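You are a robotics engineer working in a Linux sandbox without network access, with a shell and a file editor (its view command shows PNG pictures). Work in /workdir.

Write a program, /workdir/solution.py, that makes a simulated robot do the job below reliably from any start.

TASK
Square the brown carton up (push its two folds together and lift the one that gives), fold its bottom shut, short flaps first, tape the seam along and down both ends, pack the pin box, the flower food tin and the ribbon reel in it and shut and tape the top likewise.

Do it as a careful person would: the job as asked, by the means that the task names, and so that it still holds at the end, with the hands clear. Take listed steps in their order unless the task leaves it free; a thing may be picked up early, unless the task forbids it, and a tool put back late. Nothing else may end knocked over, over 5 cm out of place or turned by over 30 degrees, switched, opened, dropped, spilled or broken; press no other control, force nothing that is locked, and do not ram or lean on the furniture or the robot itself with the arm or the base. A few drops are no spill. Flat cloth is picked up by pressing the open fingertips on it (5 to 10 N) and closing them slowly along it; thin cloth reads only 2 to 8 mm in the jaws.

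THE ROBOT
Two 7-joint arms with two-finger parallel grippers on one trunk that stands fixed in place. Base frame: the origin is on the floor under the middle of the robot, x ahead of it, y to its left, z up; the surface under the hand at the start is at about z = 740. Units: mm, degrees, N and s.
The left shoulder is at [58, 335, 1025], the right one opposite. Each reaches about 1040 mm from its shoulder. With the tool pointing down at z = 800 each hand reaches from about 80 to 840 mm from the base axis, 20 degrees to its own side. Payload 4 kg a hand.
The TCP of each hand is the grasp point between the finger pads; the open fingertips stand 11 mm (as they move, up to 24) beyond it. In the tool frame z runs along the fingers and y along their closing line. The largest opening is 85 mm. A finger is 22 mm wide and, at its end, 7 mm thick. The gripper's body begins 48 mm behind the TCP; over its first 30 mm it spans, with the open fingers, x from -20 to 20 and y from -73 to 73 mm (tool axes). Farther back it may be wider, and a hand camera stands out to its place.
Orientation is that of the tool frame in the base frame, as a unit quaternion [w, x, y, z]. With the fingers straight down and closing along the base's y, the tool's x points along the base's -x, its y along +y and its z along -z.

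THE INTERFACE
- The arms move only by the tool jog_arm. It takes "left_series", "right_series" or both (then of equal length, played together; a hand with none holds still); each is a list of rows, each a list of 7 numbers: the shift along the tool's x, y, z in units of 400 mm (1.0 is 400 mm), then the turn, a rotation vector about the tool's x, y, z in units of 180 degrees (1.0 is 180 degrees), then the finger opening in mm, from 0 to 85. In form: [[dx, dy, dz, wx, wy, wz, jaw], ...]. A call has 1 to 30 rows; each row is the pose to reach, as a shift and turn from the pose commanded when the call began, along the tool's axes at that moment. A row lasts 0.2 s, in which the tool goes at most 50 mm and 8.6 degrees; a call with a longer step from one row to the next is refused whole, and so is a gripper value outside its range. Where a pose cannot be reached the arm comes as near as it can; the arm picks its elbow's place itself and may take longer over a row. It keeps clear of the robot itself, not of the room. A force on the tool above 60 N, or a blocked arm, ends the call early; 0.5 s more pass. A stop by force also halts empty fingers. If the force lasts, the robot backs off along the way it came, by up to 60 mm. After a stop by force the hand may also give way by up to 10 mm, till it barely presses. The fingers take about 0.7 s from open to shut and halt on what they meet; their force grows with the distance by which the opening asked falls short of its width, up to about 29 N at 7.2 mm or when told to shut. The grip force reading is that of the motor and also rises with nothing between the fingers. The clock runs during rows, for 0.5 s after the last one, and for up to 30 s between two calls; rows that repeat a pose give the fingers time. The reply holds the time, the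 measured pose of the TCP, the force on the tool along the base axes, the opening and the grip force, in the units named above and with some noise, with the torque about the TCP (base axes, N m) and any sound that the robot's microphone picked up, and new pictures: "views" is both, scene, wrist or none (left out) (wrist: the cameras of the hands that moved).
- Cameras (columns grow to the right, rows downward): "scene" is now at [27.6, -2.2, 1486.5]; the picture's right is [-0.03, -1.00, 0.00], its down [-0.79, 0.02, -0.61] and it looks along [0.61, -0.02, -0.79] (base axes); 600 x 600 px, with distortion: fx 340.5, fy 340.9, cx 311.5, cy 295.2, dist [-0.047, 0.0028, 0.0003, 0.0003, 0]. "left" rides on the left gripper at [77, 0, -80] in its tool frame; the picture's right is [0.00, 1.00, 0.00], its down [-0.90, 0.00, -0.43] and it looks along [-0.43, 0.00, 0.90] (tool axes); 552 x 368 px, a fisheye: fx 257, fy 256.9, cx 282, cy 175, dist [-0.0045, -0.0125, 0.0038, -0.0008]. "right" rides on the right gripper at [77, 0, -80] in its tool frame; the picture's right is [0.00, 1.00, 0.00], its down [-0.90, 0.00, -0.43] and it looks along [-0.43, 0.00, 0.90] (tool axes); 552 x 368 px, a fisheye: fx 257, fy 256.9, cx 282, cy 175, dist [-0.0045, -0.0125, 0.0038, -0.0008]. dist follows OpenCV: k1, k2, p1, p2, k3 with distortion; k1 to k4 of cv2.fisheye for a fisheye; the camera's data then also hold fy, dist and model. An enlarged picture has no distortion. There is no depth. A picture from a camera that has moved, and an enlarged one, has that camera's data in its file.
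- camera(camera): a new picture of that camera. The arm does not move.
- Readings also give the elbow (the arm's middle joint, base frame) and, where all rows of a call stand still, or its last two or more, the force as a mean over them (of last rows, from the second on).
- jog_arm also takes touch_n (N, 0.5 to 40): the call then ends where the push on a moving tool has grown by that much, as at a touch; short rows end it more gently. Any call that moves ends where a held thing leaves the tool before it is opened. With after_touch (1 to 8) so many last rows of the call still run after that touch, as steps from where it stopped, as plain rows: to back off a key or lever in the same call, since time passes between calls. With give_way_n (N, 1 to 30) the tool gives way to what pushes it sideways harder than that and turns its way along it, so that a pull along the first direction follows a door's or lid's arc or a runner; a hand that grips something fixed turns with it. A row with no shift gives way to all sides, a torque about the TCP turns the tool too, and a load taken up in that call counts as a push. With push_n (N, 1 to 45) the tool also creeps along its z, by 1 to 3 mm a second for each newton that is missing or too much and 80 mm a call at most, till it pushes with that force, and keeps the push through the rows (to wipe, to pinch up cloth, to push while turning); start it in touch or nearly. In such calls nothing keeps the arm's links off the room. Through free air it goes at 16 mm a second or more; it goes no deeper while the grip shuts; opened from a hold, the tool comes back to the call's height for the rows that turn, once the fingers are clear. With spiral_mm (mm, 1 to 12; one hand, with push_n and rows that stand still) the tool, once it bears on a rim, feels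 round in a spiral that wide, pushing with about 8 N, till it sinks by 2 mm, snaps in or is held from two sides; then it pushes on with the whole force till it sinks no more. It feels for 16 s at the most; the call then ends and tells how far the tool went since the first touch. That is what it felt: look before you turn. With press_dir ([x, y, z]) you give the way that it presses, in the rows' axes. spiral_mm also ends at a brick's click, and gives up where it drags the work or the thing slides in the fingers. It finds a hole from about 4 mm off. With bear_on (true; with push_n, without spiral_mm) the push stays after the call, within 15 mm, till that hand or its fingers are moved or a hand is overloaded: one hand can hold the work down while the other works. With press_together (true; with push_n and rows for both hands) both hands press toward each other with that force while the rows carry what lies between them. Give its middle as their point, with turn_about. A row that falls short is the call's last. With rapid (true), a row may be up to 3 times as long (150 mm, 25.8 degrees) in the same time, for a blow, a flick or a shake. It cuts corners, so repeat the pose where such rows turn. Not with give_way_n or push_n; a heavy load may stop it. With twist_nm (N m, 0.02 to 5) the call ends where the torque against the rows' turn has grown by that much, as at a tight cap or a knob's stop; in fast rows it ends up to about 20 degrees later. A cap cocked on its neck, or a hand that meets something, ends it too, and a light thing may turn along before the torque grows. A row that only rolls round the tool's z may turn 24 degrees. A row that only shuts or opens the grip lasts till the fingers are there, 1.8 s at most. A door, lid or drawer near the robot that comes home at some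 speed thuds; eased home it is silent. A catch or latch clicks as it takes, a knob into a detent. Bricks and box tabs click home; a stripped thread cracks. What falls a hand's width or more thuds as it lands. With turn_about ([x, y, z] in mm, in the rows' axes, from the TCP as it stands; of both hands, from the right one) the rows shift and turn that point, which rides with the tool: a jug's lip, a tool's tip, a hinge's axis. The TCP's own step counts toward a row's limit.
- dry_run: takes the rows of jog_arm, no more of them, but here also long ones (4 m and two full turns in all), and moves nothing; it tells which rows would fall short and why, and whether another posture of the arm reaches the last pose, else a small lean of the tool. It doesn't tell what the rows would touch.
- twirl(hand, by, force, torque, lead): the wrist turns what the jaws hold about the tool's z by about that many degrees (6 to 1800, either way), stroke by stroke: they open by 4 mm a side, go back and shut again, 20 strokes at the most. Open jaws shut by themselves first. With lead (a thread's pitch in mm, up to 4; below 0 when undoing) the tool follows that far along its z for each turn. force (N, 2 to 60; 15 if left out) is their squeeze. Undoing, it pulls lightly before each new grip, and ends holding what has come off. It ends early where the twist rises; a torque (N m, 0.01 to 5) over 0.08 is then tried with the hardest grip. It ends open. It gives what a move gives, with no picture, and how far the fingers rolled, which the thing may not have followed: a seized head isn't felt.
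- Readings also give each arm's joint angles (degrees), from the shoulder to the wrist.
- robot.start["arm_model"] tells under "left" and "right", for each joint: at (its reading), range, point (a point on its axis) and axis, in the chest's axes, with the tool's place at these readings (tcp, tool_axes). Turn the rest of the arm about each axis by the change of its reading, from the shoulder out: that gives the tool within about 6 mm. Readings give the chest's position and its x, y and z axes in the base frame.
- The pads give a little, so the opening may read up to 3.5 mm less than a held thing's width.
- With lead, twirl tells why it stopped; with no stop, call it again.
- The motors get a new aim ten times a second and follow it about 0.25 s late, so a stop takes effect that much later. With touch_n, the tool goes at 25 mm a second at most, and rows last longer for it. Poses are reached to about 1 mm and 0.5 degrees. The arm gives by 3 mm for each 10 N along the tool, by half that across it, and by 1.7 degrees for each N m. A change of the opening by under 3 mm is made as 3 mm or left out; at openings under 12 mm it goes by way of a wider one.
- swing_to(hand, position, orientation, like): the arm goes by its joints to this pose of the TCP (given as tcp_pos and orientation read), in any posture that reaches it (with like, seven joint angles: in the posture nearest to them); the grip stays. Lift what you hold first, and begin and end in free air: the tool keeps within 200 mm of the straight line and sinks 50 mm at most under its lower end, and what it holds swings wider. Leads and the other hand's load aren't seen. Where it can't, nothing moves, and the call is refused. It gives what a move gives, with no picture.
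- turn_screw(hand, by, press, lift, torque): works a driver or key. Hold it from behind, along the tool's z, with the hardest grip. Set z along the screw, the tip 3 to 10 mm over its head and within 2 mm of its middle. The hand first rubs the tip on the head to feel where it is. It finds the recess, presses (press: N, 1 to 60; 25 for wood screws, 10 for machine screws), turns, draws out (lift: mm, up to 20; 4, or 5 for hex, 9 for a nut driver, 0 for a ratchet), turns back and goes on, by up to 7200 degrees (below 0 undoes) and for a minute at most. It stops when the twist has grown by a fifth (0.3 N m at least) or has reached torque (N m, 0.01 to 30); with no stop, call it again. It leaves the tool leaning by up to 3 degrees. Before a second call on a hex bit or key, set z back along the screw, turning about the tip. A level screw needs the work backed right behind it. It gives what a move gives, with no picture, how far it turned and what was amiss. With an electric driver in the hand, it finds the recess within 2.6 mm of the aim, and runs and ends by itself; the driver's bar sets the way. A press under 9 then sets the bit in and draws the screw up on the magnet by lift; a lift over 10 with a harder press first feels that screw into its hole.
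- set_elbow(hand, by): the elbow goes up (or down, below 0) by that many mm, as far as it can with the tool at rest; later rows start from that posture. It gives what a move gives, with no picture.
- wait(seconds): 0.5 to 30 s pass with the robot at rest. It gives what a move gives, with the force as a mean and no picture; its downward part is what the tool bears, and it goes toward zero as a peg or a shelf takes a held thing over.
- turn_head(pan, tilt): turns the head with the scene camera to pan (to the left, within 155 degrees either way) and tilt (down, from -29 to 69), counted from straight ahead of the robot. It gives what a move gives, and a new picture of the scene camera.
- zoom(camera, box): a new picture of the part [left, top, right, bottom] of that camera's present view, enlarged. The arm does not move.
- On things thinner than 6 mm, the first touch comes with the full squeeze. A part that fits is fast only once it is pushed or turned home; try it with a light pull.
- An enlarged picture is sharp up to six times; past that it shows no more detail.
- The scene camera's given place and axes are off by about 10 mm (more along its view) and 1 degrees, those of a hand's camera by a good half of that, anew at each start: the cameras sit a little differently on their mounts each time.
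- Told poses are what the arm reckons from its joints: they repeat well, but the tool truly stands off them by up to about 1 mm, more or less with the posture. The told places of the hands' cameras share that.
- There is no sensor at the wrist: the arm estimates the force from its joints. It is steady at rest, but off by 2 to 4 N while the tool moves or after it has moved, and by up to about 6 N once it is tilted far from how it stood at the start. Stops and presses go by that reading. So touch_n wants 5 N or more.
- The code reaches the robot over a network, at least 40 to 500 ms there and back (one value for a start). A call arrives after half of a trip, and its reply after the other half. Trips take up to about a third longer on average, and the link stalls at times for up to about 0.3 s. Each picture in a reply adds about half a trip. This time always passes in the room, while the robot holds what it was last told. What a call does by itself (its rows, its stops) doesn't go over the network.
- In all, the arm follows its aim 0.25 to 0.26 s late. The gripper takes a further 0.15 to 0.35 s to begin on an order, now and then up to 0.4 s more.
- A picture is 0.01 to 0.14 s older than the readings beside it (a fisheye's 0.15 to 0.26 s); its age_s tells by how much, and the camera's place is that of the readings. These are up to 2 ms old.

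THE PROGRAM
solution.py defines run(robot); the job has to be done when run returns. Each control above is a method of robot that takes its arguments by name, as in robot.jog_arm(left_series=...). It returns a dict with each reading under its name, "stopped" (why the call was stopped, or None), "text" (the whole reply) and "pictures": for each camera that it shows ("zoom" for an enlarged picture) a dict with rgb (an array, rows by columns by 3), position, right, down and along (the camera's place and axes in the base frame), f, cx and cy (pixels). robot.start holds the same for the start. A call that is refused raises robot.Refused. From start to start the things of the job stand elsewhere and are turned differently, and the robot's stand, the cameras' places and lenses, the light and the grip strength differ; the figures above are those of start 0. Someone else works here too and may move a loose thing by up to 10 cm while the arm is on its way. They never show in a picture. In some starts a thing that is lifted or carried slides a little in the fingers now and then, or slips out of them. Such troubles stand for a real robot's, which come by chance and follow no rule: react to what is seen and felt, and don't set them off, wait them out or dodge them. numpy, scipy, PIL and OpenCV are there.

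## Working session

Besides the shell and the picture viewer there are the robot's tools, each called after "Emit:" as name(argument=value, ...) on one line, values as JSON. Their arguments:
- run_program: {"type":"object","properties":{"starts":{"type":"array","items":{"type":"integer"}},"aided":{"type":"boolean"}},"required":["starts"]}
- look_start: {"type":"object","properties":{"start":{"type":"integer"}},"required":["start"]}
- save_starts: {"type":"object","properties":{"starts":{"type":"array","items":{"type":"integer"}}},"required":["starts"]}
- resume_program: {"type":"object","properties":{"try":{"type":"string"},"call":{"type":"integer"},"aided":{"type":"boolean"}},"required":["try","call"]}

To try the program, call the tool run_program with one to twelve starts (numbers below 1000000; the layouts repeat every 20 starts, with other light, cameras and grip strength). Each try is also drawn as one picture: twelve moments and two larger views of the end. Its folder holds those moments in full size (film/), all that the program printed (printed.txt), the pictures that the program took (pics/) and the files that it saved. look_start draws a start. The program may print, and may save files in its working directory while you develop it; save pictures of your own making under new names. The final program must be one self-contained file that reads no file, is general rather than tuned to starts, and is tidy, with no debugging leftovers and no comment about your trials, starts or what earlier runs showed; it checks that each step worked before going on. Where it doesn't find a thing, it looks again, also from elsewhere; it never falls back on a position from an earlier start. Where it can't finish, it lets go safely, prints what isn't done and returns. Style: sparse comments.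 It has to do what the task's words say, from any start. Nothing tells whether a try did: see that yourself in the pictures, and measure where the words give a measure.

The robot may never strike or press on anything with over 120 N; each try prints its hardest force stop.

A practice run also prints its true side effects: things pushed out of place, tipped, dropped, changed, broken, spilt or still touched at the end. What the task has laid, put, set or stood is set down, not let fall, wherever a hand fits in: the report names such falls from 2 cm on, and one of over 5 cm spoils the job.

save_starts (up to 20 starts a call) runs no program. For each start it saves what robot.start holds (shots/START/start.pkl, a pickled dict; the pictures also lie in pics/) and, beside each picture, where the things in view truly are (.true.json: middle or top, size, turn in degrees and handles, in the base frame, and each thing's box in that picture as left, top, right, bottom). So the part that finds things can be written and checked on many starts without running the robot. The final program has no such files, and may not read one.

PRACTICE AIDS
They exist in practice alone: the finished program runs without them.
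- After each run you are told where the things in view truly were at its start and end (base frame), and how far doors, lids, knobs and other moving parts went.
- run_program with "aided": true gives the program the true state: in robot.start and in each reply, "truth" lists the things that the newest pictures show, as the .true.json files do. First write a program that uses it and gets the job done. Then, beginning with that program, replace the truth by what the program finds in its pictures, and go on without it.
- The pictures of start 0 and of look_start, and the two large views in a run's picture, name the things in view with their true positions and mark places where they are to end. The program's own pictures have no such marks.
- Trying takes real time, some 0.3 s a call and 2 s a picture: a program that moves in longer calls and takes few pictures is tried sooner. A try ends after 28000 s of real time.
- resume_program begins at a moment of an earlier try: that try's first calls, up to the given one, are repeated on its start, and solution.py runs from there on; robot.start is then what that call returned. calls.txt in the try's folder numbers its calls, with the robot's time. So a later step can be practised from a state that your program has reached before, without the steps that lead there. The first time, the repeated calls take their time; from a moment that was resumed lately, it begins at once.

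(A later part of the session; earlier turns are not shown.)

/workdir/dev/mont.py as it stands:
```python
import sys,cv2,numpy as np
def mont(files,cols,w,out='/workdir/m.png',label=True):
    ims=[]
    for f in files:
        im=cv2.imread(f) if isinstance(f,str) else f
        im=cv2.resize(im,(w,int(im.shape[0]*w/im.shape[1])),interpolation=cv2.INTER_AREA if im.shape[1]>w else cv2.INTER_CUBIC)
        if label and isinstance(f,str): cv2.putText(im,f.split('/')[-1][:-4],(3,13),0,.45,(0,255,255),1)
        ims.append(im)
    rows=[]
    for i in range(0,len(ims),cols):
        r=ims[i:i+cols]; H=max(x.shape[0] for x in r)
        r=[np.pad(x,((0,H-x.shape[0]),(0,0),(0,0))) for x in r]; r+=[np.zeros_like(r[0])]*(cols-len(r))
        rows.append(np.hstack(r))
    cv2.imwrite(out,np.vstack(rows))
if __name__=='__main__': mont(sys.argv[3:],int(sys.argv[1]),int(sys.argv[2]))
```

Emit:
run_program(starts=[101,103,104,105,109,111,112,114,117])

```text
start 101: the program ran to its end; ended at 708 s after 256 calls; force stops 0; side effects: tape gun on the floor; picture: runs/070_start101/film.png
truly, at the start (base frame, mm): brown carton middle [632.0, -116.0, 742.0], turned -107.0 degrees; pin box middle [611.0, 165.0, 754.0], turned 25.0 degrees; brown carton inside top [589.0, -103.0, 813.0], turned -107.0 degrees; flower food tin middle [639.0, 52.0, 760.0], turned -78.0 degrees; ribbon reel middle [517.0, 134.0, 755.0], turned 102.0 degrees; brown carton back bottom flap middle [509.0, -225.0, 751.0], turned to 0.0 degrees (shut 90.0, open 0.0); brown carton back wall middle [591.0, -250.0, 751.0], turned to 178.0 degrees (shut 90.0, open 0.0); red tape gun middle [583.0, -467.0, 769.0], turned 24.0 degrees; brown carton back top flap middle [674.0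, -275.0, 751.0], turned to 0.0 degrees (shut 90.0, open 0.0); brown carton front bottom flap middle [549.0, -91.0, 742.0], turned to 0.0 degrees (shut 90.0, open 0.0); brown carton left bottom flap middle [562.0, -64.0, 748.0], turned to 0.0 degrees (shut 90.0, open 0.0); brown carton left wall middle [641.0, -87.0, 748.0], turned to 2.0 degrees (shut 90.0, open 0.0); brown carton front top flap middle [715.0, -141.0, 742.0], turned to 0.0 degrees (shut 90.0, open 0.0); brown carton left top flap middle [719.0, -111.0, 748.0], turned to 0.0 degrees (shut 90.0, open 0.0)
truly, at the end (base frame, mm): brown carton middle [501.0, -202.0, 861.0], turned 8.0 degrees; pin box middle [611.0, 165.0, 754.0], turned 25.0 degrees; brown carton inside top [491.0, -131.0, 906.0], turned 8.0 degrees; flower food tin middle [639.0, 52.0, 760.0], turned -78.0 degrees; ribbon reel middle [517.0, 134.0, 755.0], turned 102.0 degrees; brown carton front bottom flap middle [498.0, -177.0, 937.0], turned to 45.8 degrees (shut 90.0, open 0.0); brown carton left bottom flap middle [429.0, -141.0, 908.0], turned to 89.7 degrees (shut 90.0, open 0.0); brown carton left wall middle [394.0, -145.0, 861.0], turned to 87.2 degrees (shut 90.0, open 0.0); brown carton front top flap middle [501.0, -202.0, 775.0], turned to 0.4 degrees (shut 90.0, open 0.0); brown carton right bottom flap middle [560.0, -120.0, 908.0], turned to 90.7 degrees (shut 90.0, open 0.0); orange napkin middle [474.0, -713.0, 760.0], its own corners [[501.0, -738.0, 745.0], [548.0, -779.0, 751.0], [410.0, -736.0, 753.0], [407.0, -645.0, 744.0]], 16% lying open; brown carton back bottom flap middle [491.0, -84.0, 938.0], turned to 44.3 degrees (shut 90.0, open 0.0); square dish middle [482.0, -710.0, 755.0], turned -90.0 degrees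; taped posy middle [569.0, 626.0, 795.0], turned 90.0 degrees; brown carton left top flap middle [394.0, -145.0, 779.0], turned to 0.0 degrees (shut 90.0, open 0.0); brown carton right wall middle [596.0, -117.0, 861.0], turned to 87.2 degrees (shut 90.0, open 0.0)
truly, parts that move: brown carton back bottom flap turns from 90 (shut) to 0 (open) degrees: 0 at the start, 0 to 88.2 on the way, 44.3 at the end; brown carton back wall turns from 90 (shut) to 0 (open) degrees: 178 at the start, 45 to 178 on the way, 92.8 at the end; brown carton back top flap turns from 90 (shut) to 0 (open) degrees: 0 at the start, -0.1 to 0.5 on the way, 0.5 at the end; brown carton front bottom flap turns from 90 (shut) to 0 (open) degrees: 0 at the start, 0 to 90.3 on the way, 45.8 at the end; brown carton left bottom flap turns from 90 (shut) to 0 (open) degrees: 0 at the start, 0 to 149.2 on the way, 89.7 at the end; brown carton left wall turns from 90 (shut) to 0 (open) degrees: 2 at the start, 2 to 135 on the way, 87.2 at the end; brown carton front top flap turns from 90 (shut) to 0 (open) degrees: 0 at the start, 0 to 0.8 on the way, 0.4 at the end; brown carton left top flap turns from 90 (shut) to 0 (open) degrees: 0 at the start, 0 to 0 on the way, 0 at the end
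Trying to tape the bottom: it slipped out of the fingers
Trying to tape the bottom: the tape gun is not where it was
Trying to tape the bottom: the tape gun is not where it was
Trying to tape the bottom: the tape gun is not where it was
Trying to tape the bottom: the tape gun is not where it was
Trying to tape the bottom: the tape gun is not where it was
Not done: tape the bottom; turn it over; pack the pin box; pack the ribbon reel; pack the flower food tin; fold the short top flaps; fold the long top flaps; tape the top; take the hands away

start 103: the program ran to its end; ended at 930 s after 396 calls; force stops 0; side effects: none; picture: runs/070_start103/film.png
truly, at the start (base frame, mm): pin box middle [744.0, 79.0, 754.0], turned 94.0 degrees; brown carton inside top [593.0, -104.0, 813.0], turned -137.0 degrees; flower food tin middle [567.0, 114.0, 760.0], turned 166.0 degrees; ribbon reel middle [423.0, 131.0, 755.0], turned 137.0 degrees; brown carton back bottom flap middle [462.0, -169.0, 751.0], turned to 0.0 degrees (shut 90.0, open 0.0); brown carton right bottom flap middle [443.0, -192.0, 744.0], turned to -0.0 degrees (shut 90.0, open 0.0); brown carton back wall middle [521.0, -232.0, 751.0], turned to 178.0 degrees (shut 90.0, open 0.0); brown carton front bottom flap middle [564.0, -73.0, 742.0], turned to 0.0 degrees (shut 90.0, open 0.0); brown carton back top flap middle [580.0, -295.0, 751.0], turned to 0.0 degrees (shut 90.0, open 0.0); brown carton left bottom flap middle [589.0, -56.0, 748.0], turned to 0.0 degrees (shut 90.0, open 0.0); brown carton left wall middle [645.0, -116.0, 748.0], turned to 2.0 degrees (shut 90.0, open 0.0); brown carton front top flap middle [682.0, -199.0, 742.0], turned to 0.0 degrees (shut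 90.0, open 0.0); brown carton left top flap middle [701.0, -176.0, 748.0], turned to 0.0 degrees (shut 90.0, open 0.0); taped posy middle [569.0, 576.0, 795.0], turned 90.0 degrees
truly, at the end (base frame, mm): brown carton middle [526.0, -204.0, 792.0], turned -170.0 degrees; pin box middle [455.0, -144.0, 761.0], turned 8.0 degrees; brown carton inside top [514.0, -133.0, 748.0], turned -170.0 degrees; flower food tin middle [522.0, -132.0, 765.0], turned 177.0 degrees; ribbon reel middle [583.0, -122.0, 762.0], turned 145.0 degrees; brown carton front top flap middle [520.0, -169.0, 843.0], turned to 90.3 degrees (shut 90.0, open 0.0); taped posy middle [569.0, 576.0, 795.0], turned 90.0 degrees; brown carton right top flap middle [446.0, -144.0, 838.0], turned to 91.2 degrees (shut 90.0, open 0.0); short dinner candle middle [637.0, 575.0, 810.0], turned 90.0 degrees; red tape gun middle [680.0, -527.0, 769.0], turned 2.0 degrees; brown carton right wall middle [412.0, -151.0, 792.0], turned to 88.1 degrees (shut 90.0, open 0.0); brown carton back top flap middle [504.0, -98.0, 843.0], turned to 90.4 degrees (shut 90.0, open 0.0); orange napkin middle [474.0, -763.0, 760.0], its own corners [[501.0, -788.0, 745.0], [548.0, -829.0, 751.0], [410.0, -786.0, 753.0], [407.0, -695.0, 744.0]], 16% lying open; brown carton left top flap middle [577.0, -123.0, 839.0], turned to 90.5 degrees (shut 90.0, open 0.0); square dish middle [482.0, -760.0, 755.0], turned -90.0 degrees; candle holder block middle [637.0, 575.0, 755.0], turned -90.0 degrees
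truly, parts that move: brown carton back bottom flap turns from 90 (shut) to 0 (open) degrees: 0 at the start, 0 to 90.5 on the way, 90 at the end; brown carton right bottom flap turns from 90 (shut) to 0 (open) degrees: -0 at the start, -0 to 154.4 on the way, 89.7 at the end; brown carton back wall turns from 90 (shut) to 0 (open) degrees: 178 at the start, 45 to 178 on the way, 91.9 at the end; brown carton front bottom flap turns from 90 (shut) to 0 (open) degrees: 0 at the start, -0.1 to 90.4 on the way, 90 at the end; brown carton back top flap turns from 90 (shut) to 0 (open) degrees: 0 at the start, -0.4 to 90.4 on the way, 90.4 at the end; brown carton left bottom flap turns from 90 (shut) to 0 (open) degrees: 0 at the start, 0 to 143.6 on the way, 89.7 at the end; brown carton left wall turns from 90 (shut) to 0 (open) degrees: 2 at the start, 2 to 135 on the way, 88.1 at the end; brown carton front top flap turns from 90 (shut) to 0 (open) degrees: 0 at the start, -0.2 to 90.4 on the way, 90.3 at the end
Trying to tape the bottom: it slipped out of the fingers
Done: the carton is packed and taped shut.

start 104: the program ran to its end; ended at 912 s after 346 calls; force stops 0; side effects: none; picture: runs/070_start104/film.png
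truly, at the start (base frame, mm): brown carton middle [581.0, -60.0, 742.0], turned -106.0 degrees; pin box middle [610.0, 143.0, 754.0], turned 65.0 degrees; brown carton inside top [538.0, -48.0, 813.0], turned -106.0 degrees; flower food tin middle [467.0, 168.0, 760.0], turned -161.0 degrees; ribbon reel middle [742.0, 213.0, 755.0], turned -147.0 degrees; brown carton back wall middle [542.0, -195.0, 751.0], turned to 178.0 degrees (shut 90.0, open 0.0); brown carton back bottom flap middle [459.0, -171.0, 751.0], turned to 0.0 degrees (shut 90.0, open 0.0); brown carton back top flap middle [625.0, -219.0, 751.0], turned to 0.0 degrees (shut 90.0, open 0.0); brown carton front bottom flap middle [498.0, -36.0, 742.0], turned to 0.0 degrees (shut 90.0, open 0.0); brown carton left wall middle [589.0, -31.0, 748.0], turned to 2.0 degrees (shut 90.0, open 0.0); brown carton left bottom flap middle [510.0, -9.0, 748.0], turned to 0.0 degrees (shut 90.0, open 0.0); brown carton front top flap middle [663.0, -84.0, 742.0], turned to 0.0 degrees (shut 90.0, open 0.0); brown carton left top flap middle [668.0, -54.0, 748.0], turned to 0.0 degrees (shut 90.0, open 0.0); red tape gun middle [565.0, -409.0, 769.0], turned 15.0 degrees; carton leaflet middle [906.0, -133.0, 873.0], turned -101.0 degrees
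truly, at the end (base frame, mm): brown carton middle [526.0, -206.0, 792.0], turned -170.0 degrees; pin box middle [453.0, -145.0, 761.0], turned 9.0 degrees; brown carton inside top [514.0, -135.0, 748.0], turned -170.0 degrees; flower food tin middle [522.0, -133.0, 765.0], turned -150.0 degrees; ribbon reel middle [582.0, -123.0, 762.0], turned -138.0 degrees; red tape gun middle [552.0, -418.0, 769.0], turned 16.0 degrees; orange napkin middle [474.0, -663.0, 760.0], its own corners [[501.0, -688.0, 745.0], [548.0, -729.0, 751.0], [410.0, -686.0, 753.0], [407.0, -595.0, 744.0]], 16% lying open; brown carton front top flap middle [520.0, -171.0, 843.0], turned to 90.2 degrees (shut 90.0, open 0.0); square dish middle [482.0, -660.0, 755.0], turned -90.0 degrees; brown carton right top flap middle [446.0, -145.0, 839.0], turned to 90.0 degrees (shut 90.0, open 0.0); brown carton right wall middle [411.0, -153.0, 792.0], turned to 87.2 degrees (shut 90.0, open 0.0); brown carton back top flap middle [502.0, -101.0, 843.0], turned to 90.4 degrees (shut 90.0, open 0.0); brown carton left top flap middle [577.0, -126.0, 839.0], turned to 90.2 degrees (shut 90.0, open 0.0); brown carton front bottom flap middle [520.0, -171.0, 742.0], turned to 90.0 degrees (shut 90.0, open 0.0); taped posy middle [569.0, 676.0, 795.0], turned 90.0 degrees; brown carton right bottom flap middle [446.0, -145.0, 745.0], turned to 89.7 degrees (shut 90.0, open 0.0)
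truly, parts that move: brown carton back wall turns from 90 (shut) to 0 (open) degrees: 178 at the start, 45 to 178 on the way, 92.8 at the end; brown carton back bottom flap turns from 90 (shut) to 0 (open) degrees: 0 at the start, 0 to 90.4 on the way, 90 at the end; brown carton back top flap turns from 90 (shut) to 0 (open) degrees: 0 at the start, -0.6 to 90.4 on the way, 90.4 at the end; brown carton front bottom flap turns from 90 (shut) to 0 (open) degrees: 0 at the start, -0.1 to 90.4 on the way, 90 at the end; brown carton left wall turns from 90 (shut) to 0 (open) degrees: 2 at the start, 2 to 135 on the way, 87.2 at the end; brown carton left bottom flap turns from 90 (shut) to 0 (open) degrees: 0 at the start, 0 to 155.1 on the way, 89.7 at the end; brown carton front top flap turns from 90 (shut) to 0 (open) degrees: 0 at the start, -0.1 to 90.3 on the way, 90.2 at the end; brown carton left top flap turns from 90 (shut) to 0 (open) degrees: 0 at the start, 0 to 149.4 on the way, 90.2 at the end
Done: the carton is packed and taped shut.

start 105: the program ran to its end; ended at 826 s after 353 calls; force stops 0; side effects: none; picture: runs/070_start105/film.png
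truly, at the start (base frame, mm): brown carton middle [517.0, -116.0, 742.0], turned -70.0 degrees; pin box middle [727.0, -40.0, 754.0], turned 148.0 degrees; brown carton inside top [475.0, -131.0, 813.0], turned -70.0 degrees; flower food tin middle [593.0, 137.0, 760.0], turned 49.0 degrees; ribbon reel middle [460.0, 128.0, 755.0], turned 172.0 degrees; brown carton back bottom flap middle [485.0, -277.0, 751.0], turned to 0.0 degrees (shut 90.0, open 0.0); brown carton back wall middle [565.0, -247.0, 751.0], turned to 178.0 degrees (shut 90.0, open 0.0); brown carton front bottom flap middle [436.0, -146.0, 742.0], turned to 0.0 degrees (shut 90.0, open 0.0); brown carton left bottom flap middle [429.0, -116.0, 748.0], turned to 0.0 degrees (shut 90.0, open 0.0); brown carton back top flap middle [646.0, -217.0, 751.0], turned to 0.0 degrees (shut 90.0, open 0.0); brown carton left wall middle [506.0, -88.0, 748.0], turned to 2.0 degrees (shut 90.0, open 0.0); brown carton left top flap middle [583.0, -59.0, 748.0], turned to 0.0 degrees (shut 90.0, open 0.0); brown carton front top flap middle [598.0, -86.0, 742.0], turned to 0.0 degrees (shut 90.0, open 0.0)
truly, at the end (base frame, mm): brown carton middle [526.0, -206.0, 792.0], turned -170.0 degrees; pin box middle [453.0, -145.0, 761.0], turned 10.0 degrees; brown carton inside top [514.0, -136.0, 748.0], turned -170.0 degrees; flower food tin middle [524.0, -134.0, 766.0], turned 58.0 degrees; ribbon reel middle [582.0, -123.0, 762.0], turned -178.0 degrees; brown carton front top flap middle [520.0, -171.0, 843.0], turned to 90.2 degrees (shut 90.0, open 0.0); taped posy middle [569.0, 576.0, 795.0], turned 90.0 degrees; brown carton right top flap middle [445.0, -146.0, 839.0], turned to 90.8 degrees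 (shut 90.0, open 0.0); short dinner candle middle [637.0, 575.0, 810.0], turned 90.0 degrees; brown carton right wall middle [410.0, -153.0, 792.0], turned to 87.3 degrees (shut 90.0, open 0.0); red tape gun middle [688.0, -516.0, 769.0], turned -3.0 degrees; brown carton back top flap middle [502.0, -101.0, 843.0], turned to 90.4 degrees (shut 90.0, open 0.0); brown carton left top flap middle [576.0, -126.0, 839.0], turned to 90.4 degrees (shut 90.0, open 0.0); orange napkin middle [474.0, -763.0, 760.0], its own corners [[501.0, -788.0, 745.0], [548.0, -829.0, 751.0], [410.0, -786.0, 753.0], [407.0, -695.0, 744.0]], 16% lying open; square dish middle [482.0, -760.0, 755.0], turned -90.0 degrees; candle holder block middle [637.0, 575.0, 755.0], turned -90.0 degrees
truly, parts that move: brown carton back bottom flap turns from 90 (shut) to 0 (open) degrees: 0 at the start, 0 to 90.4 on the way, 90 at the end; brown carton back wall turns from 90 (shut) to 0 (open) degrees: 178 at the start, 45 to 178 on the way, 92.7 at the end; brown carton front bottom flap turns from 90 (shut) to 0 (open) degrees: 0 at the start, 0 to 90.4 on the way, 90 at the end; brown carton left bottom flap turns from 90 (shut) to 0 (open) degrees: 0 at the start, 0 to 153.1 on the way, 89.7 at the end; brown carton back top flap turns from 90 (shut) to 0 (open) degrees: 0 at the start, -0.4 to 90.4 on the way, 90.4 at the end; brown carton left wall turns from 90 (shut) to 0 (open) degrees: 2 at the start, 2 to 135 on the way, 87.3 at the end; brown carton left top flap turns from 90 (shut) to 0 (open) degrees: 0 at the start, 0 to 149.5 on the way, 90.4 at the end; brown carton front top flap turns from 90 (shut) to 0 (open) degrees: 0 at the start, -0.1 to 90.3 on the way, 90.2 at the end
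Done: the carton is packed and taped shut.

start 109: the program ran to its end; ended at 875 s after 368 calls; force stops 0; side effects: none; picture: runs/070_start109/film.png
truly, at the start (base frame, mm): brown carton middle [481.0, -47.0, 742.0], turned -107.0 degrees; pin box middle [618.0, 125.0, 754.0], turned -50.0 degrees; brown carton inside top [439.0, -34.0, 813.0], turned -107.0 degrees; flower food tin middle [466.0, 131.0, 760.0], turned 83.0 degrees; ribbon reel middle [374.0, 197.0, 755.0], turned -62.0 degrees; brown carton back wall middle [440.0, -181.0, 751.0], turned to 178.0 degrees (shut 90.0, open 0.0); brown carton back bottom flap middle [358.0, -156.0, 751.0], turned to 0.0 degrees (shut 90.0, open 0.0); brown carton back top flap middle [523.0, -206.0, 751.0], turned to 0.0 degrees (shut 90.0, open 0.0); brown carton left wall middle [490.0, -18.0, 748.0], turned to 2.0 degrees (shut 90.0, open 0.0); brown carton front bottom flap middle [399.0, -22.0, 742.0], turned to 0.0 degrees (shut 90.0, open 0.0); brown carton left bottom flap middle [412.0, 6.0, 748.0], turned to 0.0 degrees (shut 90.0, open 0.0); brown carton front top flap middle [564.0, -73.0, 742.0], turned to 0.0 degrees (shut 90.0, open 0.0); brown carton left top flap middle [569.0, -43.0, 748.0], turned to 0.0 degrees (shut 90.0, open 0.0); red tape gun middle [499.0, -430.0, 769.0], turned 12.0 degrees
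truly, at the end (base frame, mm): brown carton middle [530.0, -205.0, 792.0], turned -169.0 degrees; pin box middle [455.0, -146.0, 761.0], turned 10.0 degrees; brown carton inside top [516.0, -135.0, 748.0], turned -169.0 degrees; flower food tin middle [523.0, -132.0, 765.0], turned 92.0 degrees; ribbon reel middle [585.0, -121.0, 762.0], turned -96.0 degrees; red tape gun middle [492.0, -431.0, 769.0], turned 12.0 degrees; orange napkin middle [424.0, -663.0, 760.0], its own corners [[450.0, -689.0, 745.0], [498.0, -729.0, 751.0], [360.0, -687.0, 753.0], [356.0, -595.0, 744.0]], 16% lying open; square dish middle [432.0, -660.0, 755.0], turned -90.0 degrees; brown carton front top flap middle [523.0, -170.0, 843.0], turned to 90.3 degrees (shut 90.0, open 0.0); brown carton right top flap middle [448.0, -146.0, 839.0], turned to 90.6 degrees (shut 90.0, open 0.0); brown carton right wall middle [413.0, -154.0, 792.0], turned to 87.3 degrees (shut 90.0, open 0.0); red rose middle [624.0, -616.0, 754.0], turned -63.0 degrees; brown carton back top flap middle [503.0, -100.0, 843.0], turned to 90.4 degrees (shut 90.0, open 0.0); brown carton left top flap middle [578.0, -124.0, 839.0], turned to 90.3 degrees (shut 90.0, open 0.0); taped posy middle [519.0, 675.0, 795.0], turned 90.0 degrees; brown carton front bottom flap middle [523.0, -170.0, 742.0], turned to 90.0 degrees (shut 90.0, open 0.0)
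truly, parts that move: brown carton back wall turns from 90 (shut) to 0 (open) degrees: 178 at the start, 45 to 178 on the way, 92.7 at the end; brown carton back bottom flap turns from 90 (shut) to 0 (open) degrees: 0 at the start, 0 to 90.4 on the way, 90 at the end; brown carton back top flap turns from 90 (shut) to 0 (open) degrees: 0 at the start, -1.2 to 90.4 on the way, 90.4 at the end; brown carton left wall turns from 90 (shut) to 0 (open) degrees: 2 at the start, 2 to 135 on the way, 87.3 at the end; brown carton front bottom flap turns from 90 (shut) to 0 (open) degrees: 0 at the start, 0 to 90.4 on the way, 90 at the end; brown carton left bottom flap turns from 90 (shut) to 0 (open) degrees: 0 at the start, 0 to 148.2 on the way, 89.7 at the end; brown carton front top flap turns from 90 (shut) to 0 (open) degrees: 0 at the start, -0.1 to 90.4 on the way, 90.3 at the end; brown carton left top flap turns from 90 (shut) to 0 (open) degrees: 0 at the start, 0 to 149.1 on the way, 90.3 at the end
Done: the carton is packed and taped shut.

start 111: the program ran to its end; ended at 941 s after 388 calls; force stops 0; side effects: none; picture: runs/070_start111/film.png
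truly, at the start (base frame, mm): brown carton middle [549.0, -89.0, 742.0], turned -72.0 degrees; pin box middle [716.0, 137.0, 754.0], turned 4.0 degrees; brown carton inside top [506.0, -102.0, 813.0], turned -72.0 degrees; flower food tin middle [725.0, 14.0, 760.0], turned -149.0 degrees; ribbon reel middle [479.0, 129.0, 755.0], turned -138.0 degrees; brown carton left bottom flap middle [461.0, -85.0, 748.0], turned to 0.0 degrees (shut 90.0, open 0.0); brown carton front bottom flap middle [466.0, -115.0, 742.0], turned to 0.0 degrees (shut 90.0, open 0.0); brown carton back bottom flap middle [509.0, -248.0, 751.0], turned to 0.0 degrees (shut 90.0, open 0.0); brown carton left wall middle [539.0, -60.0, 748.0], turned to 2.0 degrees (shut 90.0, open 0.0); brown carton back wall middle [591.0, -222.0, 751.0], turned to 178.0 degrees (shut 90.0, open 0.0); brown carton left top flap middle [618.0, -35.0, 748.0], turned to 0.0 degrees (shut 90.0, open 0.0); brown carton front top flap middle [631.0, -63.0, 742.0], turned to 0.0 degrees (shut 90.0, open 0.0); brown carton back top flap middle [673.0, -196.0, 751.0], turned to 0.0 degrees (shut 90.0, open 0.0)
truly, at the end (base frame, mm): brown carton middle [528.0, -206.0, 792.0], turned -170.0 degrees; pin box middle [456.0, -146.0, 761.0], turned -171.0 degrees; brown carton inside top [516.0, -135.0, 748.0], turned -170.0 degrees; flower food tin middle [523.0, -133.0, 765.0], turned -125.0 degrees; ribbon reel middle [583.0, -125.0, 762.0], turned -126.0 degrees; red tape gun middle [592.0, -525.0, 769.0], turned 30.0 degrees; brown carton front top flap middle [522.0, -171.0, 843.0], turned to 90.3 degrees (shut 90.0, open 0.0); taped posy middle [569.0, 575.0, 795.0], turned 90.0 degrees; brown carton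 right top flap middle [447.0, -145.0, 838.0], turned to 91.2 degrees (shut 90.0, open 0.0); short dinner candle middle [637.0, 575.0, 810.0], turned 90.0 degrees; brown carton right wall middle [412.0, -152.0, 792.0], turned to 87.5 degrees (shut 90.0, open 0.0); brown carton back top flap middle [504.0, -100.0, 843.0], turned to 90.4 degrees (shut 90.0, open 0.0); brown carton left top flap middle [578.0, -126.0, 839.0], turned to 90.4 degrees (shut 90.0, open 0.0); orange napkin middle [474.0, -763.0, 760.0], its own corners [[500.0, -789.0, 745.0], [548.0, -829.0, 751.0], [410.0, -787.0, 753.0], [406.0, -695.0, 744.0]], 16% lying open; square dish middle [482.0, -760.0, 755.0], turned -90.0 degrees; candle holder block middle [637.0, 575.0, 755.0], turned -90.0 degrees
truly, parts that move: brown carton left bottom flap turns from 90 (shut) to 0 (open) degrees: 0 at the start, 0 to 143.8 on the way, 89.7 at the end; brown carton front bottom flap turns from 90 (shut) to 0 (open) degrees: 0 at the start, 0 to 90.3 on the way, 90 at the end; brown carton back bottom flap turns from 90 (shut) to 0 (open) degrees: 0 at the start, 0 to 90.5 on the way, 90 at the end; brown carton left wall turns from 90 (shut) to 0 (open) degrees: 2 at the start, 2 to 135 on the way, 87.5 at the end; brown carton back wall turns from 90 (shut) to 0 (open) degrees: 178 at the start, 45 to 178 on the way, 92.5 at the end; brown carton left top flap turns from 90 (shut) to 0 (open) degrees: 0 at the start, 0 to 149.5 on the way, 90.4 at the end; brown carton front top flap turns from 90 (shut) to 0 (open) degrees: 0 at the start, 0 to 90.4 on the way, 90.3 at the end; brown carton back top flap turns from 90 (shut) to 0 (open) degrees: 0 at the start, -1 to 90.4 on the way, 90.4 at the end
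Trying to tape the top: it slipped out of the fingers
Done: the carton is packed and taped shut.

start 112: the program ran to its end; ended at 927 s after 351 calls; force stops 0; side effects: none; picture: runs/070_start112/film.png
truly, at the start (base frame, mm): brown carton middle [496.0, -136.0, 742.0], turned -103.0 degrees; pin box middle [633.0, 123.0, 754.0], turned 15.0 degrees; brown carton inside top [452.0, -126.0, 813.0], turned -103.0 degrees; flower food tin middle [606.0, 38.0, 760.0], turned 119.0 degrees; ribbon reel middle [482.0, 110.0, 755.0], turned -47.0 degrees; brown carton back top flap middle [549.0, -291.0, 751.0], turned to 0.0 degrees (shut 90.0, open 0.0); brown carton back wall middle [465.0, -272.0, 751.0], turned to 178.0 degrees (shut 90.0, open 0.0); red tape gun middle [574.0, -470.0, 769.0], turned 4.0 degrees; brown carton front top flap middle [580.0, -155.0, 742.0], turned to 0.0 degrees (shut 90.0, open 0.0); brown carton back bottom flap middle [381.0, -253.0, 751.0], turned to 0.0 degrees (shut 90.0, open 0.0); brown carton left top flap middle [583.0, -125.0, 748.0], turned to 0.0 degrees (shut 90.0, open 0.0); brown carton left wall middle [502.0, -106.0, 748.0], turned to 2.0 degrees (shut 90.0, open 0.0); brown carton front bottom flap middle [412.0, -117.0, 742.0], turned to 0.0 degrees (shut 90.0, open 0.0); brown carton left bottom flap middle [422.0, -88.0, 748.0], turned to 0.0 degrees (shut 90.0, open 0.0); carton leaflet middle [854.0, -72.0, 873.0], turned -82.0 degrees; red rose middle [624.0, -666.0, 754.0], turned -63.0 degrees
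truly, at the end (base frame, mm): brown carton middle [529.0, -213.0, 792.0], turned -169.0 degrees; pin box middle [454.0, -154.0, 761.0], turned 11.0 degrees; brown carton inside top [515.0, -142.0, 748.0], turned -169.0 degrees; flower food tin middle [523.0, -141.0, 765.0], turned 129.0 degrees; ribbon reel middle [581.0, -130.0, 762.0], turned -36.0 degrees; red tape gun middle [563.0, -473.0, 769.0], turned 5.0 degrees; brown carton front top flap middle [522.0, -178.0, 843.0], turned to 90.2 degrees (shut 90.0, open 0.0); brown carton right top flap middle [447.0, -154.0, 839.0], turned to 90.0 degrees (shut 90.0, open 0.0); orange napkin middle [424.0, -713.0, 760.0], its own corners [[450.0, -739.0, 745.0], [498.0, -779.0, 751.0], [360.0, -737.0, 753.0], [356.0, -645.0, 744.0]], 16% lying open; taped posy middle [519.0, 625.0, 795.0], turned 90.0 degrees; square dish middle [432.0, -710.0, 755.0], turned -90.0 degrees; brown carton right wall middle [412.0, -162.0, 792.0], turned to 87.2 degrees (shut 90.0, open 0.0); short dinner candle middle [587.0, 625.0, 810.0], turned 90.0 degrees; brown carton back top flap middle [502.0, -108.0, 843.0], turned to 90.4 degrees (shut 90.0, open 0.0); brown carton left top flap middle [577.0, -132.0, 839.0], turned to 90.2 degrees (shut 90.0, open 0.0); brown carton front bottom flap middle [522.0, -178.0, 742.0], turned to 90.0 degrees (shut 90.0, open 0.0)
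truly, parts that move: brown carton back top flap turns from 90 (shut) to 0 (open) degrees: 0 at the start, -0.5 to 90.4 on the way, 90.4 at the end; brown carton back wall turns from 90 (shut) to 0 (open) degrees: 178 at the start, 45 to 178 on the way, 92.8 at the end; brown carton front top flap turns from 90 (shut) to 0 (open) degrees: 0 at the start, -0.3 to 90.3 on the way, 90.2 at the end; brown carton back bottom flap turns from 90 (shut) to 0 (open) degrees: 0 at the start, -1.5 to 90.4 on the way, 90 at the end; brown carton left top flap turns from 90 (shut) to 0 (open) degrees: 0 at the start, 0 to 149 on the way, 90.2 at the end; brown carton left wall turns from 90 (shut) to 0 (open) degrees: 2 at the start, 2 to 135 on the way, 87.2 at the end; brown carton front bottom flap turns from 90 (shut) to 0 (open) degrees: 0 at the start, -1.5 to 90.4 on the way, 90 at the end; brown carton left bottom flap turns from 90 (shut) to 0 (open) degrees: 0 at the start, 0 to 147.4 on the way, 89.7 at the end
Done: the carton is packed and taped shut.

start 114: the program ran to its end; ended at 818 s after 373 calls; force stops 0; side effects: none; picture: runs/070_start114/film.png
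truly, at the start (base frame, mm): brown carton middle [574.0, -55.0, 742.0], turned -91.0 degrees; pin box middle [685.0, 227.0, 754.0], turned -97.0 degrees; brown carton inside top [529.0, -55.0, 813.0], turned -91.0 degrees; flower food tin middle [493.0, 144.0, 760.0], turned 115.0 degrees; ribbon reel middle [661.0, 112.0, 755.0], turned 152.0 degrees; brown carton back bottom flap middle [485.0, -194.0, 751.0], turned to 0.0 degrees (shut 90.0, open 0.0); brown carton back wall middle [572.0, -195.0, 751.0], turned to 178.0 degrees (shut 90.0, open 0.0); brown carton back top flap middle [658.0, -196.0, 751.0], turned to 0.0 degrees (shut 90.0, open 0.0); brown carton front bottom flap middle [487.0, -54.0, 742.0], turned to 0.0 degrees (shut 90.0, open 0.0); brown carton left bottom flap middle [492.0, -24.0, 748.0], turned to 0.0 degrees (shut 90.0, open 0.0); brown carton left wall middle [574.0, -25.0, 748.0], turned to 2.0 degrees (shut 90.0, open 0.0); red tape gun middle [572.0, -438.0, 769.0], turned 20.0 degrees; brown carton front top flap middle [660.0, -56.0, 742.0], turned to 0.0 degrees (shut 90.0, open 0.0); brown carton left top flap middle [657.0, -26.0, 748.0], turned to 0.0 degrees (shut 90.0, open 0.0); carton leaflet middle [874.0, -41.0, 873.0], turned -92.0 degrees
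truly, at the end (base frame, mm): brown carton middle [529.0, -207.0, 792.0], turned -170.0 degrees; pin box middle [456.0, -147.0, 761.0], turned -170.0 degrees; brown carton inside top [517.0, -136.0, 748.0], turned -170.0 degrees; flower food tin middle [524.0, -135.0, 765.0], turned 125.0 degrees; ribbon reel middle [583.0, -125.0, 762.0], turned 161.0 degrees; red tape gun middle [561.0, -420.0, 769.0], turned 19.0 degrees; orange napkin middle [424.0, -663.0, 760.0], its own corners [[451.0, -688.0, 745.0], [498.0, -729.0, 751.0], [360.0, -686.0, 753.0], [357.0, -595.0, 744.0]], 16% lying open; square dish middle [432.0, -660.0, 755.0], turned -90.0 degrees; brown carton front top flap middle [523.0, -172.0, 843.0], turned to 90.2 degrees (shut 90.0, open 0.0); brown carton right top flap middle [448.0, -146.0, 839.0], turned to 90.5 degrees (shut 90.0, open 0.0); brown carton right wall middle [413.0, -154.0, 792.0], turned to 87.2 degrees (shut 90.0, open 0.0); red rose middle [624.0, -615.0, 754.0], turned -63.0 degrees; brown carton back top flap middle [504.0, -102.0, 843.0], turned to 90.4 degrees (shut 90.0, open 0.0); brown carton left top flap middle [579.0, -127.0, 839.0], turned to 90.1 degrees (shut 90.0, open 0.0); taped posy middle [519.0, 676.0, 795.0], turned 90.0 degrees; brown carton front bottom flap middle [523.0, -172.0, 742.0], turned to 90.0 degrees (shut 90.0, open 0.0)
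truly, parts that move: brown carton back bottom flap turns from 90 (shut) to 0 (open) degrees: 0 at the start, 0 to 90.4 on the way, 90 at the end; brown carton back wall turns from 90 (shut) to 0 (open) degrees: 178 at the start, 45 to 178 on the way, 92.8 at the end; brown carton back top flap turns from 90 (shut) to 0 (open) degrees: 0 at the start, -0.9 to 90.4 on the way, 90.4 at the end; brown carton front bottom flap turns from 90 (shut) to 0 (open) degrees: 0 at the start, 0 to 90.3 on the way, 90 at the end; brown carton left bottom flap turns from 90 (shut) to 0 (open) degrees: 0 at the start, 0 to 150.7 on the way, 89.7 at the end; brown carton left wall turns from 90 (shut) to 0 (open) degrees: 2 at the start, 2 to 135 on the way, 87.2 at the end; brown carton front top flap turns from 90 (shut) to 0 (open) degrees: 0 at the start, -0.1 to 90.4 on the way, 90.2 at the end; brown carton left top flap turns from 90 (shut) to 0 (open) degrees: 0 at the start, 0 to 149.5 on the way, 90.1 at the end
Done: the carton is packed and taped shut.

start 117: the program ran to its end; ended at 747 s after 298 calls; force stops 0; side effects: none; picture: runs/070_start117/film.png
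truly, at the start (base frame, mm): brown carton middle [499.0, -101.0, 742.0], turned -78.0 degrees; pin box middle [734.0, -28.0, 754.0], turned 145.0 degrees; brown carton inside top [456.0, -110.0, 813.0], turned -78.0 degrees; flower food tin middle [517.0, 142.0, 760.0], turned 13.0 degrees; ribbon reel middle [649.0, 195.0, 755.0], turned 54.0 degrees; brown carton back bottom flap middle [444.0, -256.0, 751.0], turned to 0.0 degrees (shut 90.0, open 0.0); brown carton back wall middle [528.0, -238.0, 751.0], turned to 178.0 degrees (shut 90.0, open 0.0); brown carton back top flap middle [613.0, -220.0, 751.0], turned to 0.0 degrees (shut 90.0, open 0.0); brown carton front bottom flap middle [415.0, -119.0, 742.0], turned to 0.0 degrees (shut 90.0, open 0.0); brown carton left bottom flap middle [412.0, -89.0, 748.0], turned to 0.0 degrees (shut 90.0, open 0.0); brown carton left wall middle [493.0, -72.0, 748.0], turned to 2.0 degrees (shut 90.0, open 0.0); brown carton front top flap middle [584.0, -83.0, 742.0], turned to 0.0 degrees (shut 90.0, open 0.0); brown carton left top flap middle [574.0, -54.0, 748.0], turned to 0.0 degrees (shut 90.0, open 0.0); red tape gun middle [659.0, -468.0, 769.0], turned 3.0 degrees
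truly, at the end (base frame, mm): brown carton middle [531.0, -111.0, 861.0], turned 30.0 degrees; pin box middle [734.0, -28.0, 754.0], turned 145.0 degrees; brown carton inside top [495.0, -49.0, 906.0], turned 30.0 degrees; flower food tin middle [517.0, 142.0, 760.0], turned 13.0 degrees; ribbon reel middle [649.0, 195.0, 755.0], turned 54.0 degrees; brown carton back bottom flap middle [477.0, -6.0, 937.0], turned to 45.4 degrees (shut 90.0, open 0.0); brown carton back wall middle [464.0, 16.0, 861.0], turned to 92.8 degrees (shut 90.0, open 0.0); orange napkin middle [474.0, -713.0, 760.0], its own corners [[500.0, -739.0, 745.0], [548.0, -779.0, 751.0], [410.0, -737.0, 753.0], [406.0, -645.0, 744.0]], 16% lying open; brown carton front bottom flap middle [518.0, -89.0, 937.0], turned to 46.3 degrees (shut 90.0, open 0.0); square dish middle [482.0, -710.0, 755.0], turned -90.0 degrees; brown carton right bottom flap middle [554.0, -13.0, 908.0], turned to 90.1 degrees (shut 90.0, open 0.0); red tape gun middle [521.0, -173.0, 769.0], turned -151.0 degrees; brown carton left bottom flap middle [441.0, -83.0, 908.0], turned to 90.9 degrees (shut 90.0, open 0.0); taped posy middle [569.0, 625.0, 795.0], turned 90.0 degrees; brown carton left wall middle [410.0, -99.0, 861.0], turned to 87.2 degrees (shut 90.0, open 0.0); short dinner candle middle [637.0, 625.0, 810.0], turned 90.0 degrees
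truly, parts that move: brown carton back bottom flap turns from 90 (shut) to 0 (open) degrees: 0 at the start, 0 to 89.2 on the way, 45.4 at the end; brown carton back wall turns from 90 (shut) to 0 (open) degrees: 178 at the start, 45 to 178 on the way, 92.8 at the end; brown carton back top flap turns from 90 (shut) to 0 (open) degrees: 0 at the start, 0 to 1.4 on the way, 1.4 at the end; brown carton front bottom flap turns from 90 (shut) to 0 (open) degrees: 0 at the start, 0 to 90.4 on the way, 46.3 at the end; brown carton left bottom flap turns from 90 (shut) to 0 (open) degrees: 0 at the start, 0 to 151.1 on the way, 90.9 at the end; brown carton left wall turns from 90 (shut) to 0 (open) degrees: 2 at the start, 2 to 135 on the way, 87.2 at the end; brown carton front top flap turns from 90 (shut) to 0 (open) degrees: 0 at the start, 0 to 1 on the way, 0.1 at the end; brown carton left top flap turns from 90 (shut) to 0 (open) degrees: 0 at the start, 0 to 0 on the way, 0 at the end
Trying to tape the bottom: it slipped out of the fingers
Trying to tape the bottom: the tape gun is not where it was
Trying to tape the bottom: the tape gun is not where it was
Trying to tape the bottom: the tape gun is not where it was
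Trying to tape the bottom: the tape gun is not where it was
Trying to tape the bottom: the tape gun is not where it was
Not done: tape the bottom; turn it over; pack the pin box; pack the ribbon reel; pack the flower food tin; fold the short top flaps; fold the long top flaps; tape the top; take the hands away
```

View /workdir/runs/070_start117/film.png

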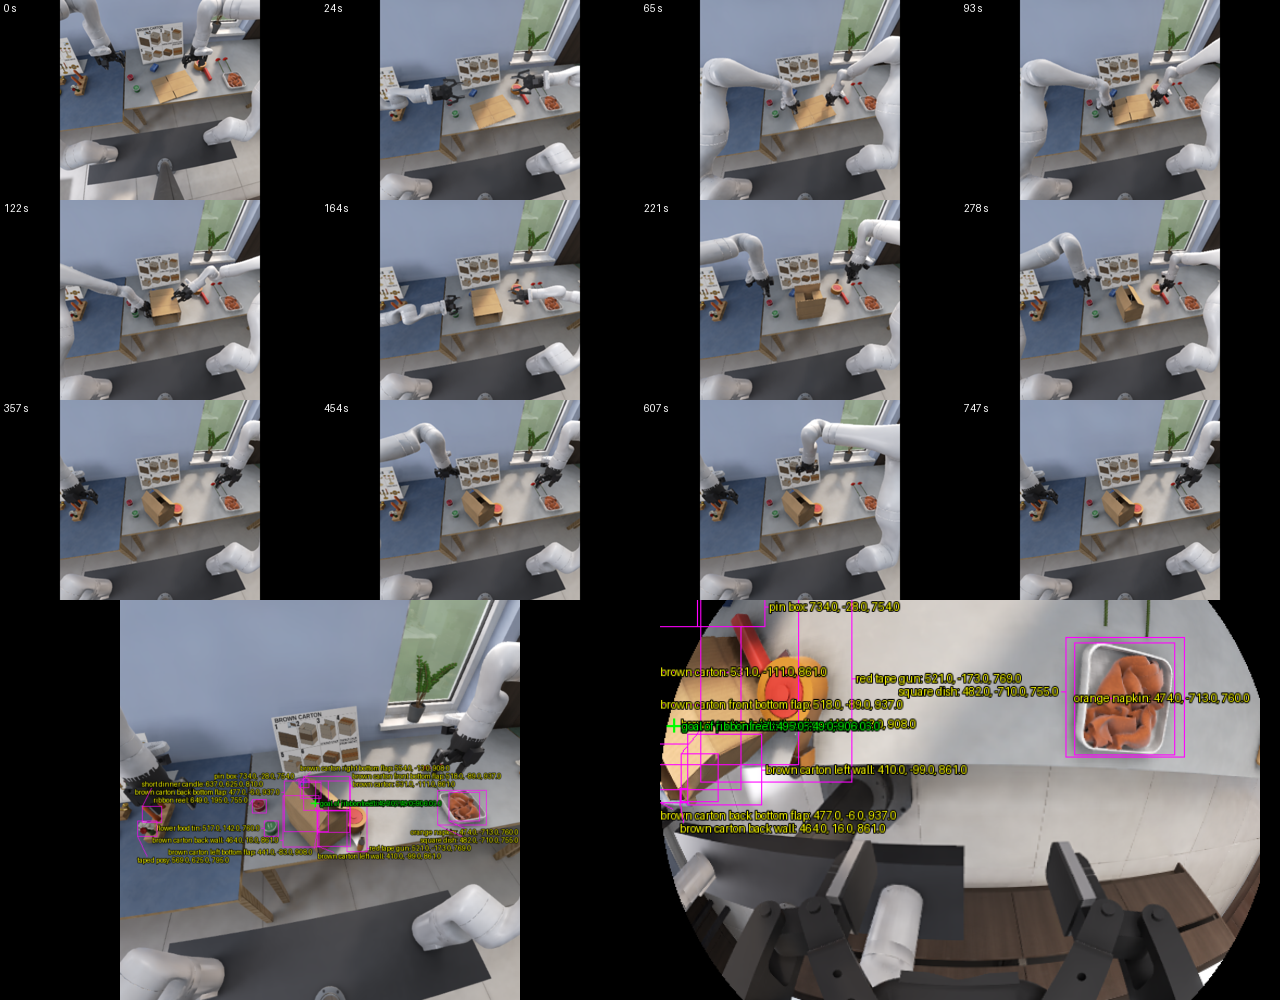

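View /workdir/runs/070_start101/film.png

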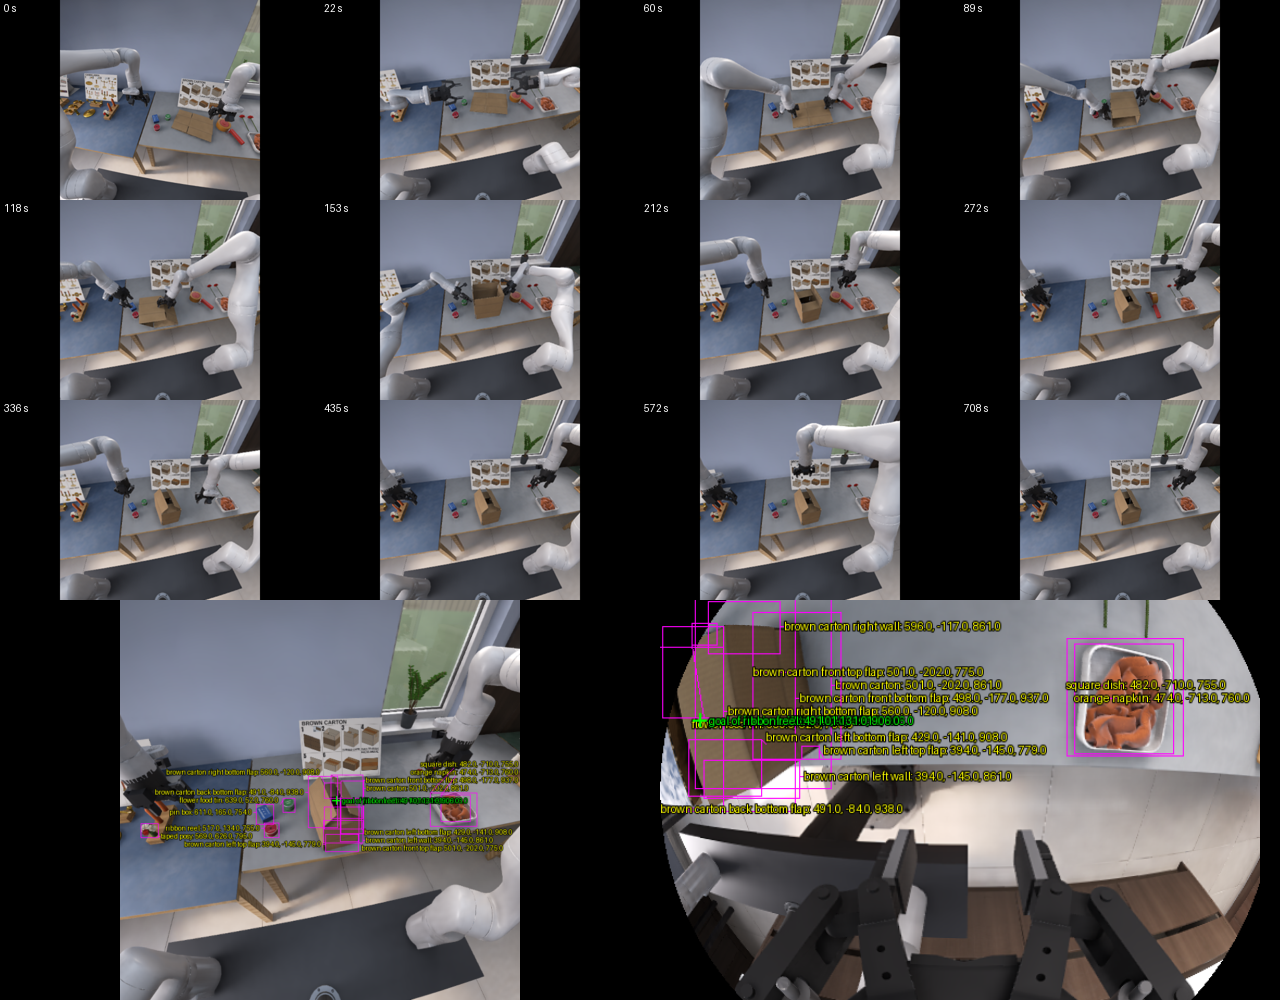

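```bash
cd /workdir; for s in 101 117 103 111; do echo == $s; ls runs/070_start$s | head -20; ls runs/070_start$s/pics | wc -l; done; sed -n '100,175p' runs/070_start117/calls.txt | tr '\n' ';'
```

```text
== 101
calls.txt
film
film.png
pics
printed.txt
solution.py
180
== 117
calls.txt
film
film.png
pics
printed.txt
solution.py
288
== 103
calls.txt
film
film.png
pics
printed.txt
solution.py
134
== 111
calls.txt
film
film.png
pics
printed.txt
solution.py
128
100 272.8 s jog_arm;101 275.2 s jog_arm;102 275.6 s zoom;103 278.1 s jog_arm;104 281.6 s jog_arm;105 283.7 s jog_arm;106 285.6 s jog_arm;107 289.1 s jog_arm;108 293.5 s jog_arm;109 295.8 s jog_arm;110 296.9 s jog_arm;111 298.0 s jog_arm;112 299.5 s jog_arm;113 300.8 s jog_arm;114 304.9 s jog_arm;115 305.3 s zoom;116 305.8 s zoom;117 307.0 s zoom;118 320.1 s jog_arm;119 320.4 s zoom;120 322.9 s jog_arm;121 338.4 s jog_arm;122 338.8 s zoom;123 342.4 s jog_arm;124 353.4 s zoom;125 354.5 s zoom;126 355.6 s zoom;127 356.6 s zoom;128 357.6 s zoom;129 358.4 s zoom;130 359.3 s zoom;131 360.1 s zoom;132 363.1 s jog_arm;133 363.4 s zoom;134 366.6 s jog_arm;135 367.3 s zoom;136 368.1 s zoom;137 369.1 s zoom;138 370.0 s zoom;139 370.9 s zoom;140 371.7 s zoom;141 375.5 s jog_arm;142 377.2 s jog_arm;143 377.6 s zoom;144 378.6 s zoom;145 379.6 s zoom;146 380.6 s zoom;147 382.4 s jog_arm;148 383.5 s jog_arm;149 386.0 s jog_arm;150 387.8 s jog_arm;151 391.1 s jog_arm;152 391.5 s zoom;153 392.0 s zoom;154 406.0 s jog_arm;155 406.4 s zoom;156 408.9 s jog_arm;157 425.7 s jog_arm;158 426.0 s zoom;159 429.6 s jog_arm;160 442.4 s zoom;161 443.7 s zoom;162 445.0 s zoom;163 446.1 s zoom;164 447.3 s zoom;165 448.2 s zoom;166 449.2 s zoom;167 450.2 s zoom;168 453.5 s jog_arm;169 453.9 s zoom;170 456.4 s jog_arm;171 457.1 s zoom;172 458.1 s zoom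;173 459.1 s zoom;174 460.1 s zoom;175 461.0 s zoom;
```

```bash
cd /workdir; sed -n '84,135p' runs/070_start101/calls.txt | tr '\n' ';'; echo; ls runs/070_start101/pics | grep png | sed -n '18,45p' | tr '\n' ' '; echo; ls runs/070_start117/pics | grep png | sed -n '20,52p' | tr '\n' ' '; ls runs/070_start101/film
```

```text
84 208.4 s jog_arm;85 209.6 s jog_arm;86 211.0 s jog_arm;87 212.0 s jog_arm;88 212.1 s zoom;89 218.2 s jog_arm;90 220.1 s jog_arm;91 220.2 s zoom;92 222.2 s jog_arm;93 225.6 s jog_arm;94 228.6 s jog_arm;95 230.6 s jog_arm;96 231.6 s jog_arm;97 233.5 s jog_arm;98 233.6 s zoom;99 239.2 s jog_arm;100 240.7 s jog_arm;101 240.8 s zoom;102 242.4 s jog_arm;103 245.6 s jog_arm;104 247.5 s jog_arm;105 249.2 s jog_arm;106 252.3 s jog_arm;107 253.1 s jog_arm;108 253.9 s jog_arm;109 256.5 s jog_arm;110 257.6 s jog_arm;111 260.4 s jog_arm;112 260.5 s zoom;113 260.6 s zoom;114 272.4 s zoom;115 273.0 s zoom;116 273.5 s zoom;117 274.0 s zoom;118 277.6 s jog_arm;119 278.6 s jog_arm;120 278.7 s zoom;121 280.6 s jog_arm;122 282.9 s jog_arm;123 287.4 s jog_arm;124 288.9 s jog_arm;125 292.1 s jog_arm;126 292.2 s zoom;127 302.6 s zoom;128 305.0 s jog_arm;129 306.5 s jog_arm;130 306.6 s zoom;131 308.1 s jog_arm;132 311.3 s jog_arm;133 312.7 s jog_arm;134 317.0 s jog_arm;135 318.6 s jog_arm;
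051_zoom.png 069_zoom.png 072_zoom.png 084_zoom.png 088_zoom.png 098_zoom.png 102_zoom.png 111_zoom.png 115_zoom.png 123_zoom.png 127_zoom.png 139_zoom.png 140_zoom.png 141_zoom.png 143_zoom.png 144_zoom.png 145_zoom.png 148_zoom.png 155_zoom.png 156_zoom.png 160_zoom.png 176_zoom.png 177_zoom.png 178_zoom.png 179_zoom.png 185_zoom.png 186_zoom.png 189_zoom.png 
076_zoom.png 087_zoom.png 091_zoom.png 101_zoom.png 106_zoom.png 115_zoom.png 119_zoom.png 127_zoom.png 130_zoom.png 145_zoom.png 146_zoom.png 147_zoom.png 150_zoom.png 154_zoom.png 156_zoom.png 157_zoom.png 158_zoom.png 159_zoom.png 161_zoom.png 162_zoom.png 163_zoom.png 164_zoom.png 166_zoom.png 168_zoom.png 169_zoom.png 170_zoom.png 171_zoom.png 172_zoom.png 173_zoom.png 177_zoom.png 178_zoom.png 179_zoom.png 180_zoom.png 00_0s.png
01_22s.png
02_60s.png
03_89s.png
04_118s.png
05_153s.png
06_212s.png
07_272s.png
08_336s.png
09_435s.png
10_572s.png
11_708s.png
```

```bash
cd /workdir; P=runs/070_start101/pics; Q=runs/070_start117/pics; python3 dev/mont.py 4 400 $P/127_zoom.png $P/139_zoom.png $P/140_zoom.png $P/148_zoom.png $P/155_zoom.png $P/156_zoom.png $P/160_zoom.png $P/176_zoom.png $Q/145_zoom.png $Q/156_zoom.png $Q/166_zoom.png $Q/168_zoom.png; sed -n '135,150p' runs/070_start101/calls.txt | tr '\n' ';'
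```

```text
135 318.6 s jog_arm;136 324.3 s jog_arm;137 330.5 s jog_arm;138 333.4 s jog_arm;139 334.8 s jog_arm;140 336.4 s jog_arm;141 341.4 s jog_arm;142 342.6 s jog_arm;143 343.8 s jog_arm;144 343.9 s zoom;145 344.5 s zoom;146 345.0 s zoom;147 345.6 s zoom;148 346.8 s jog_arm;149 347.6 s jog_arm;150 350.2 s jog_arm;
```

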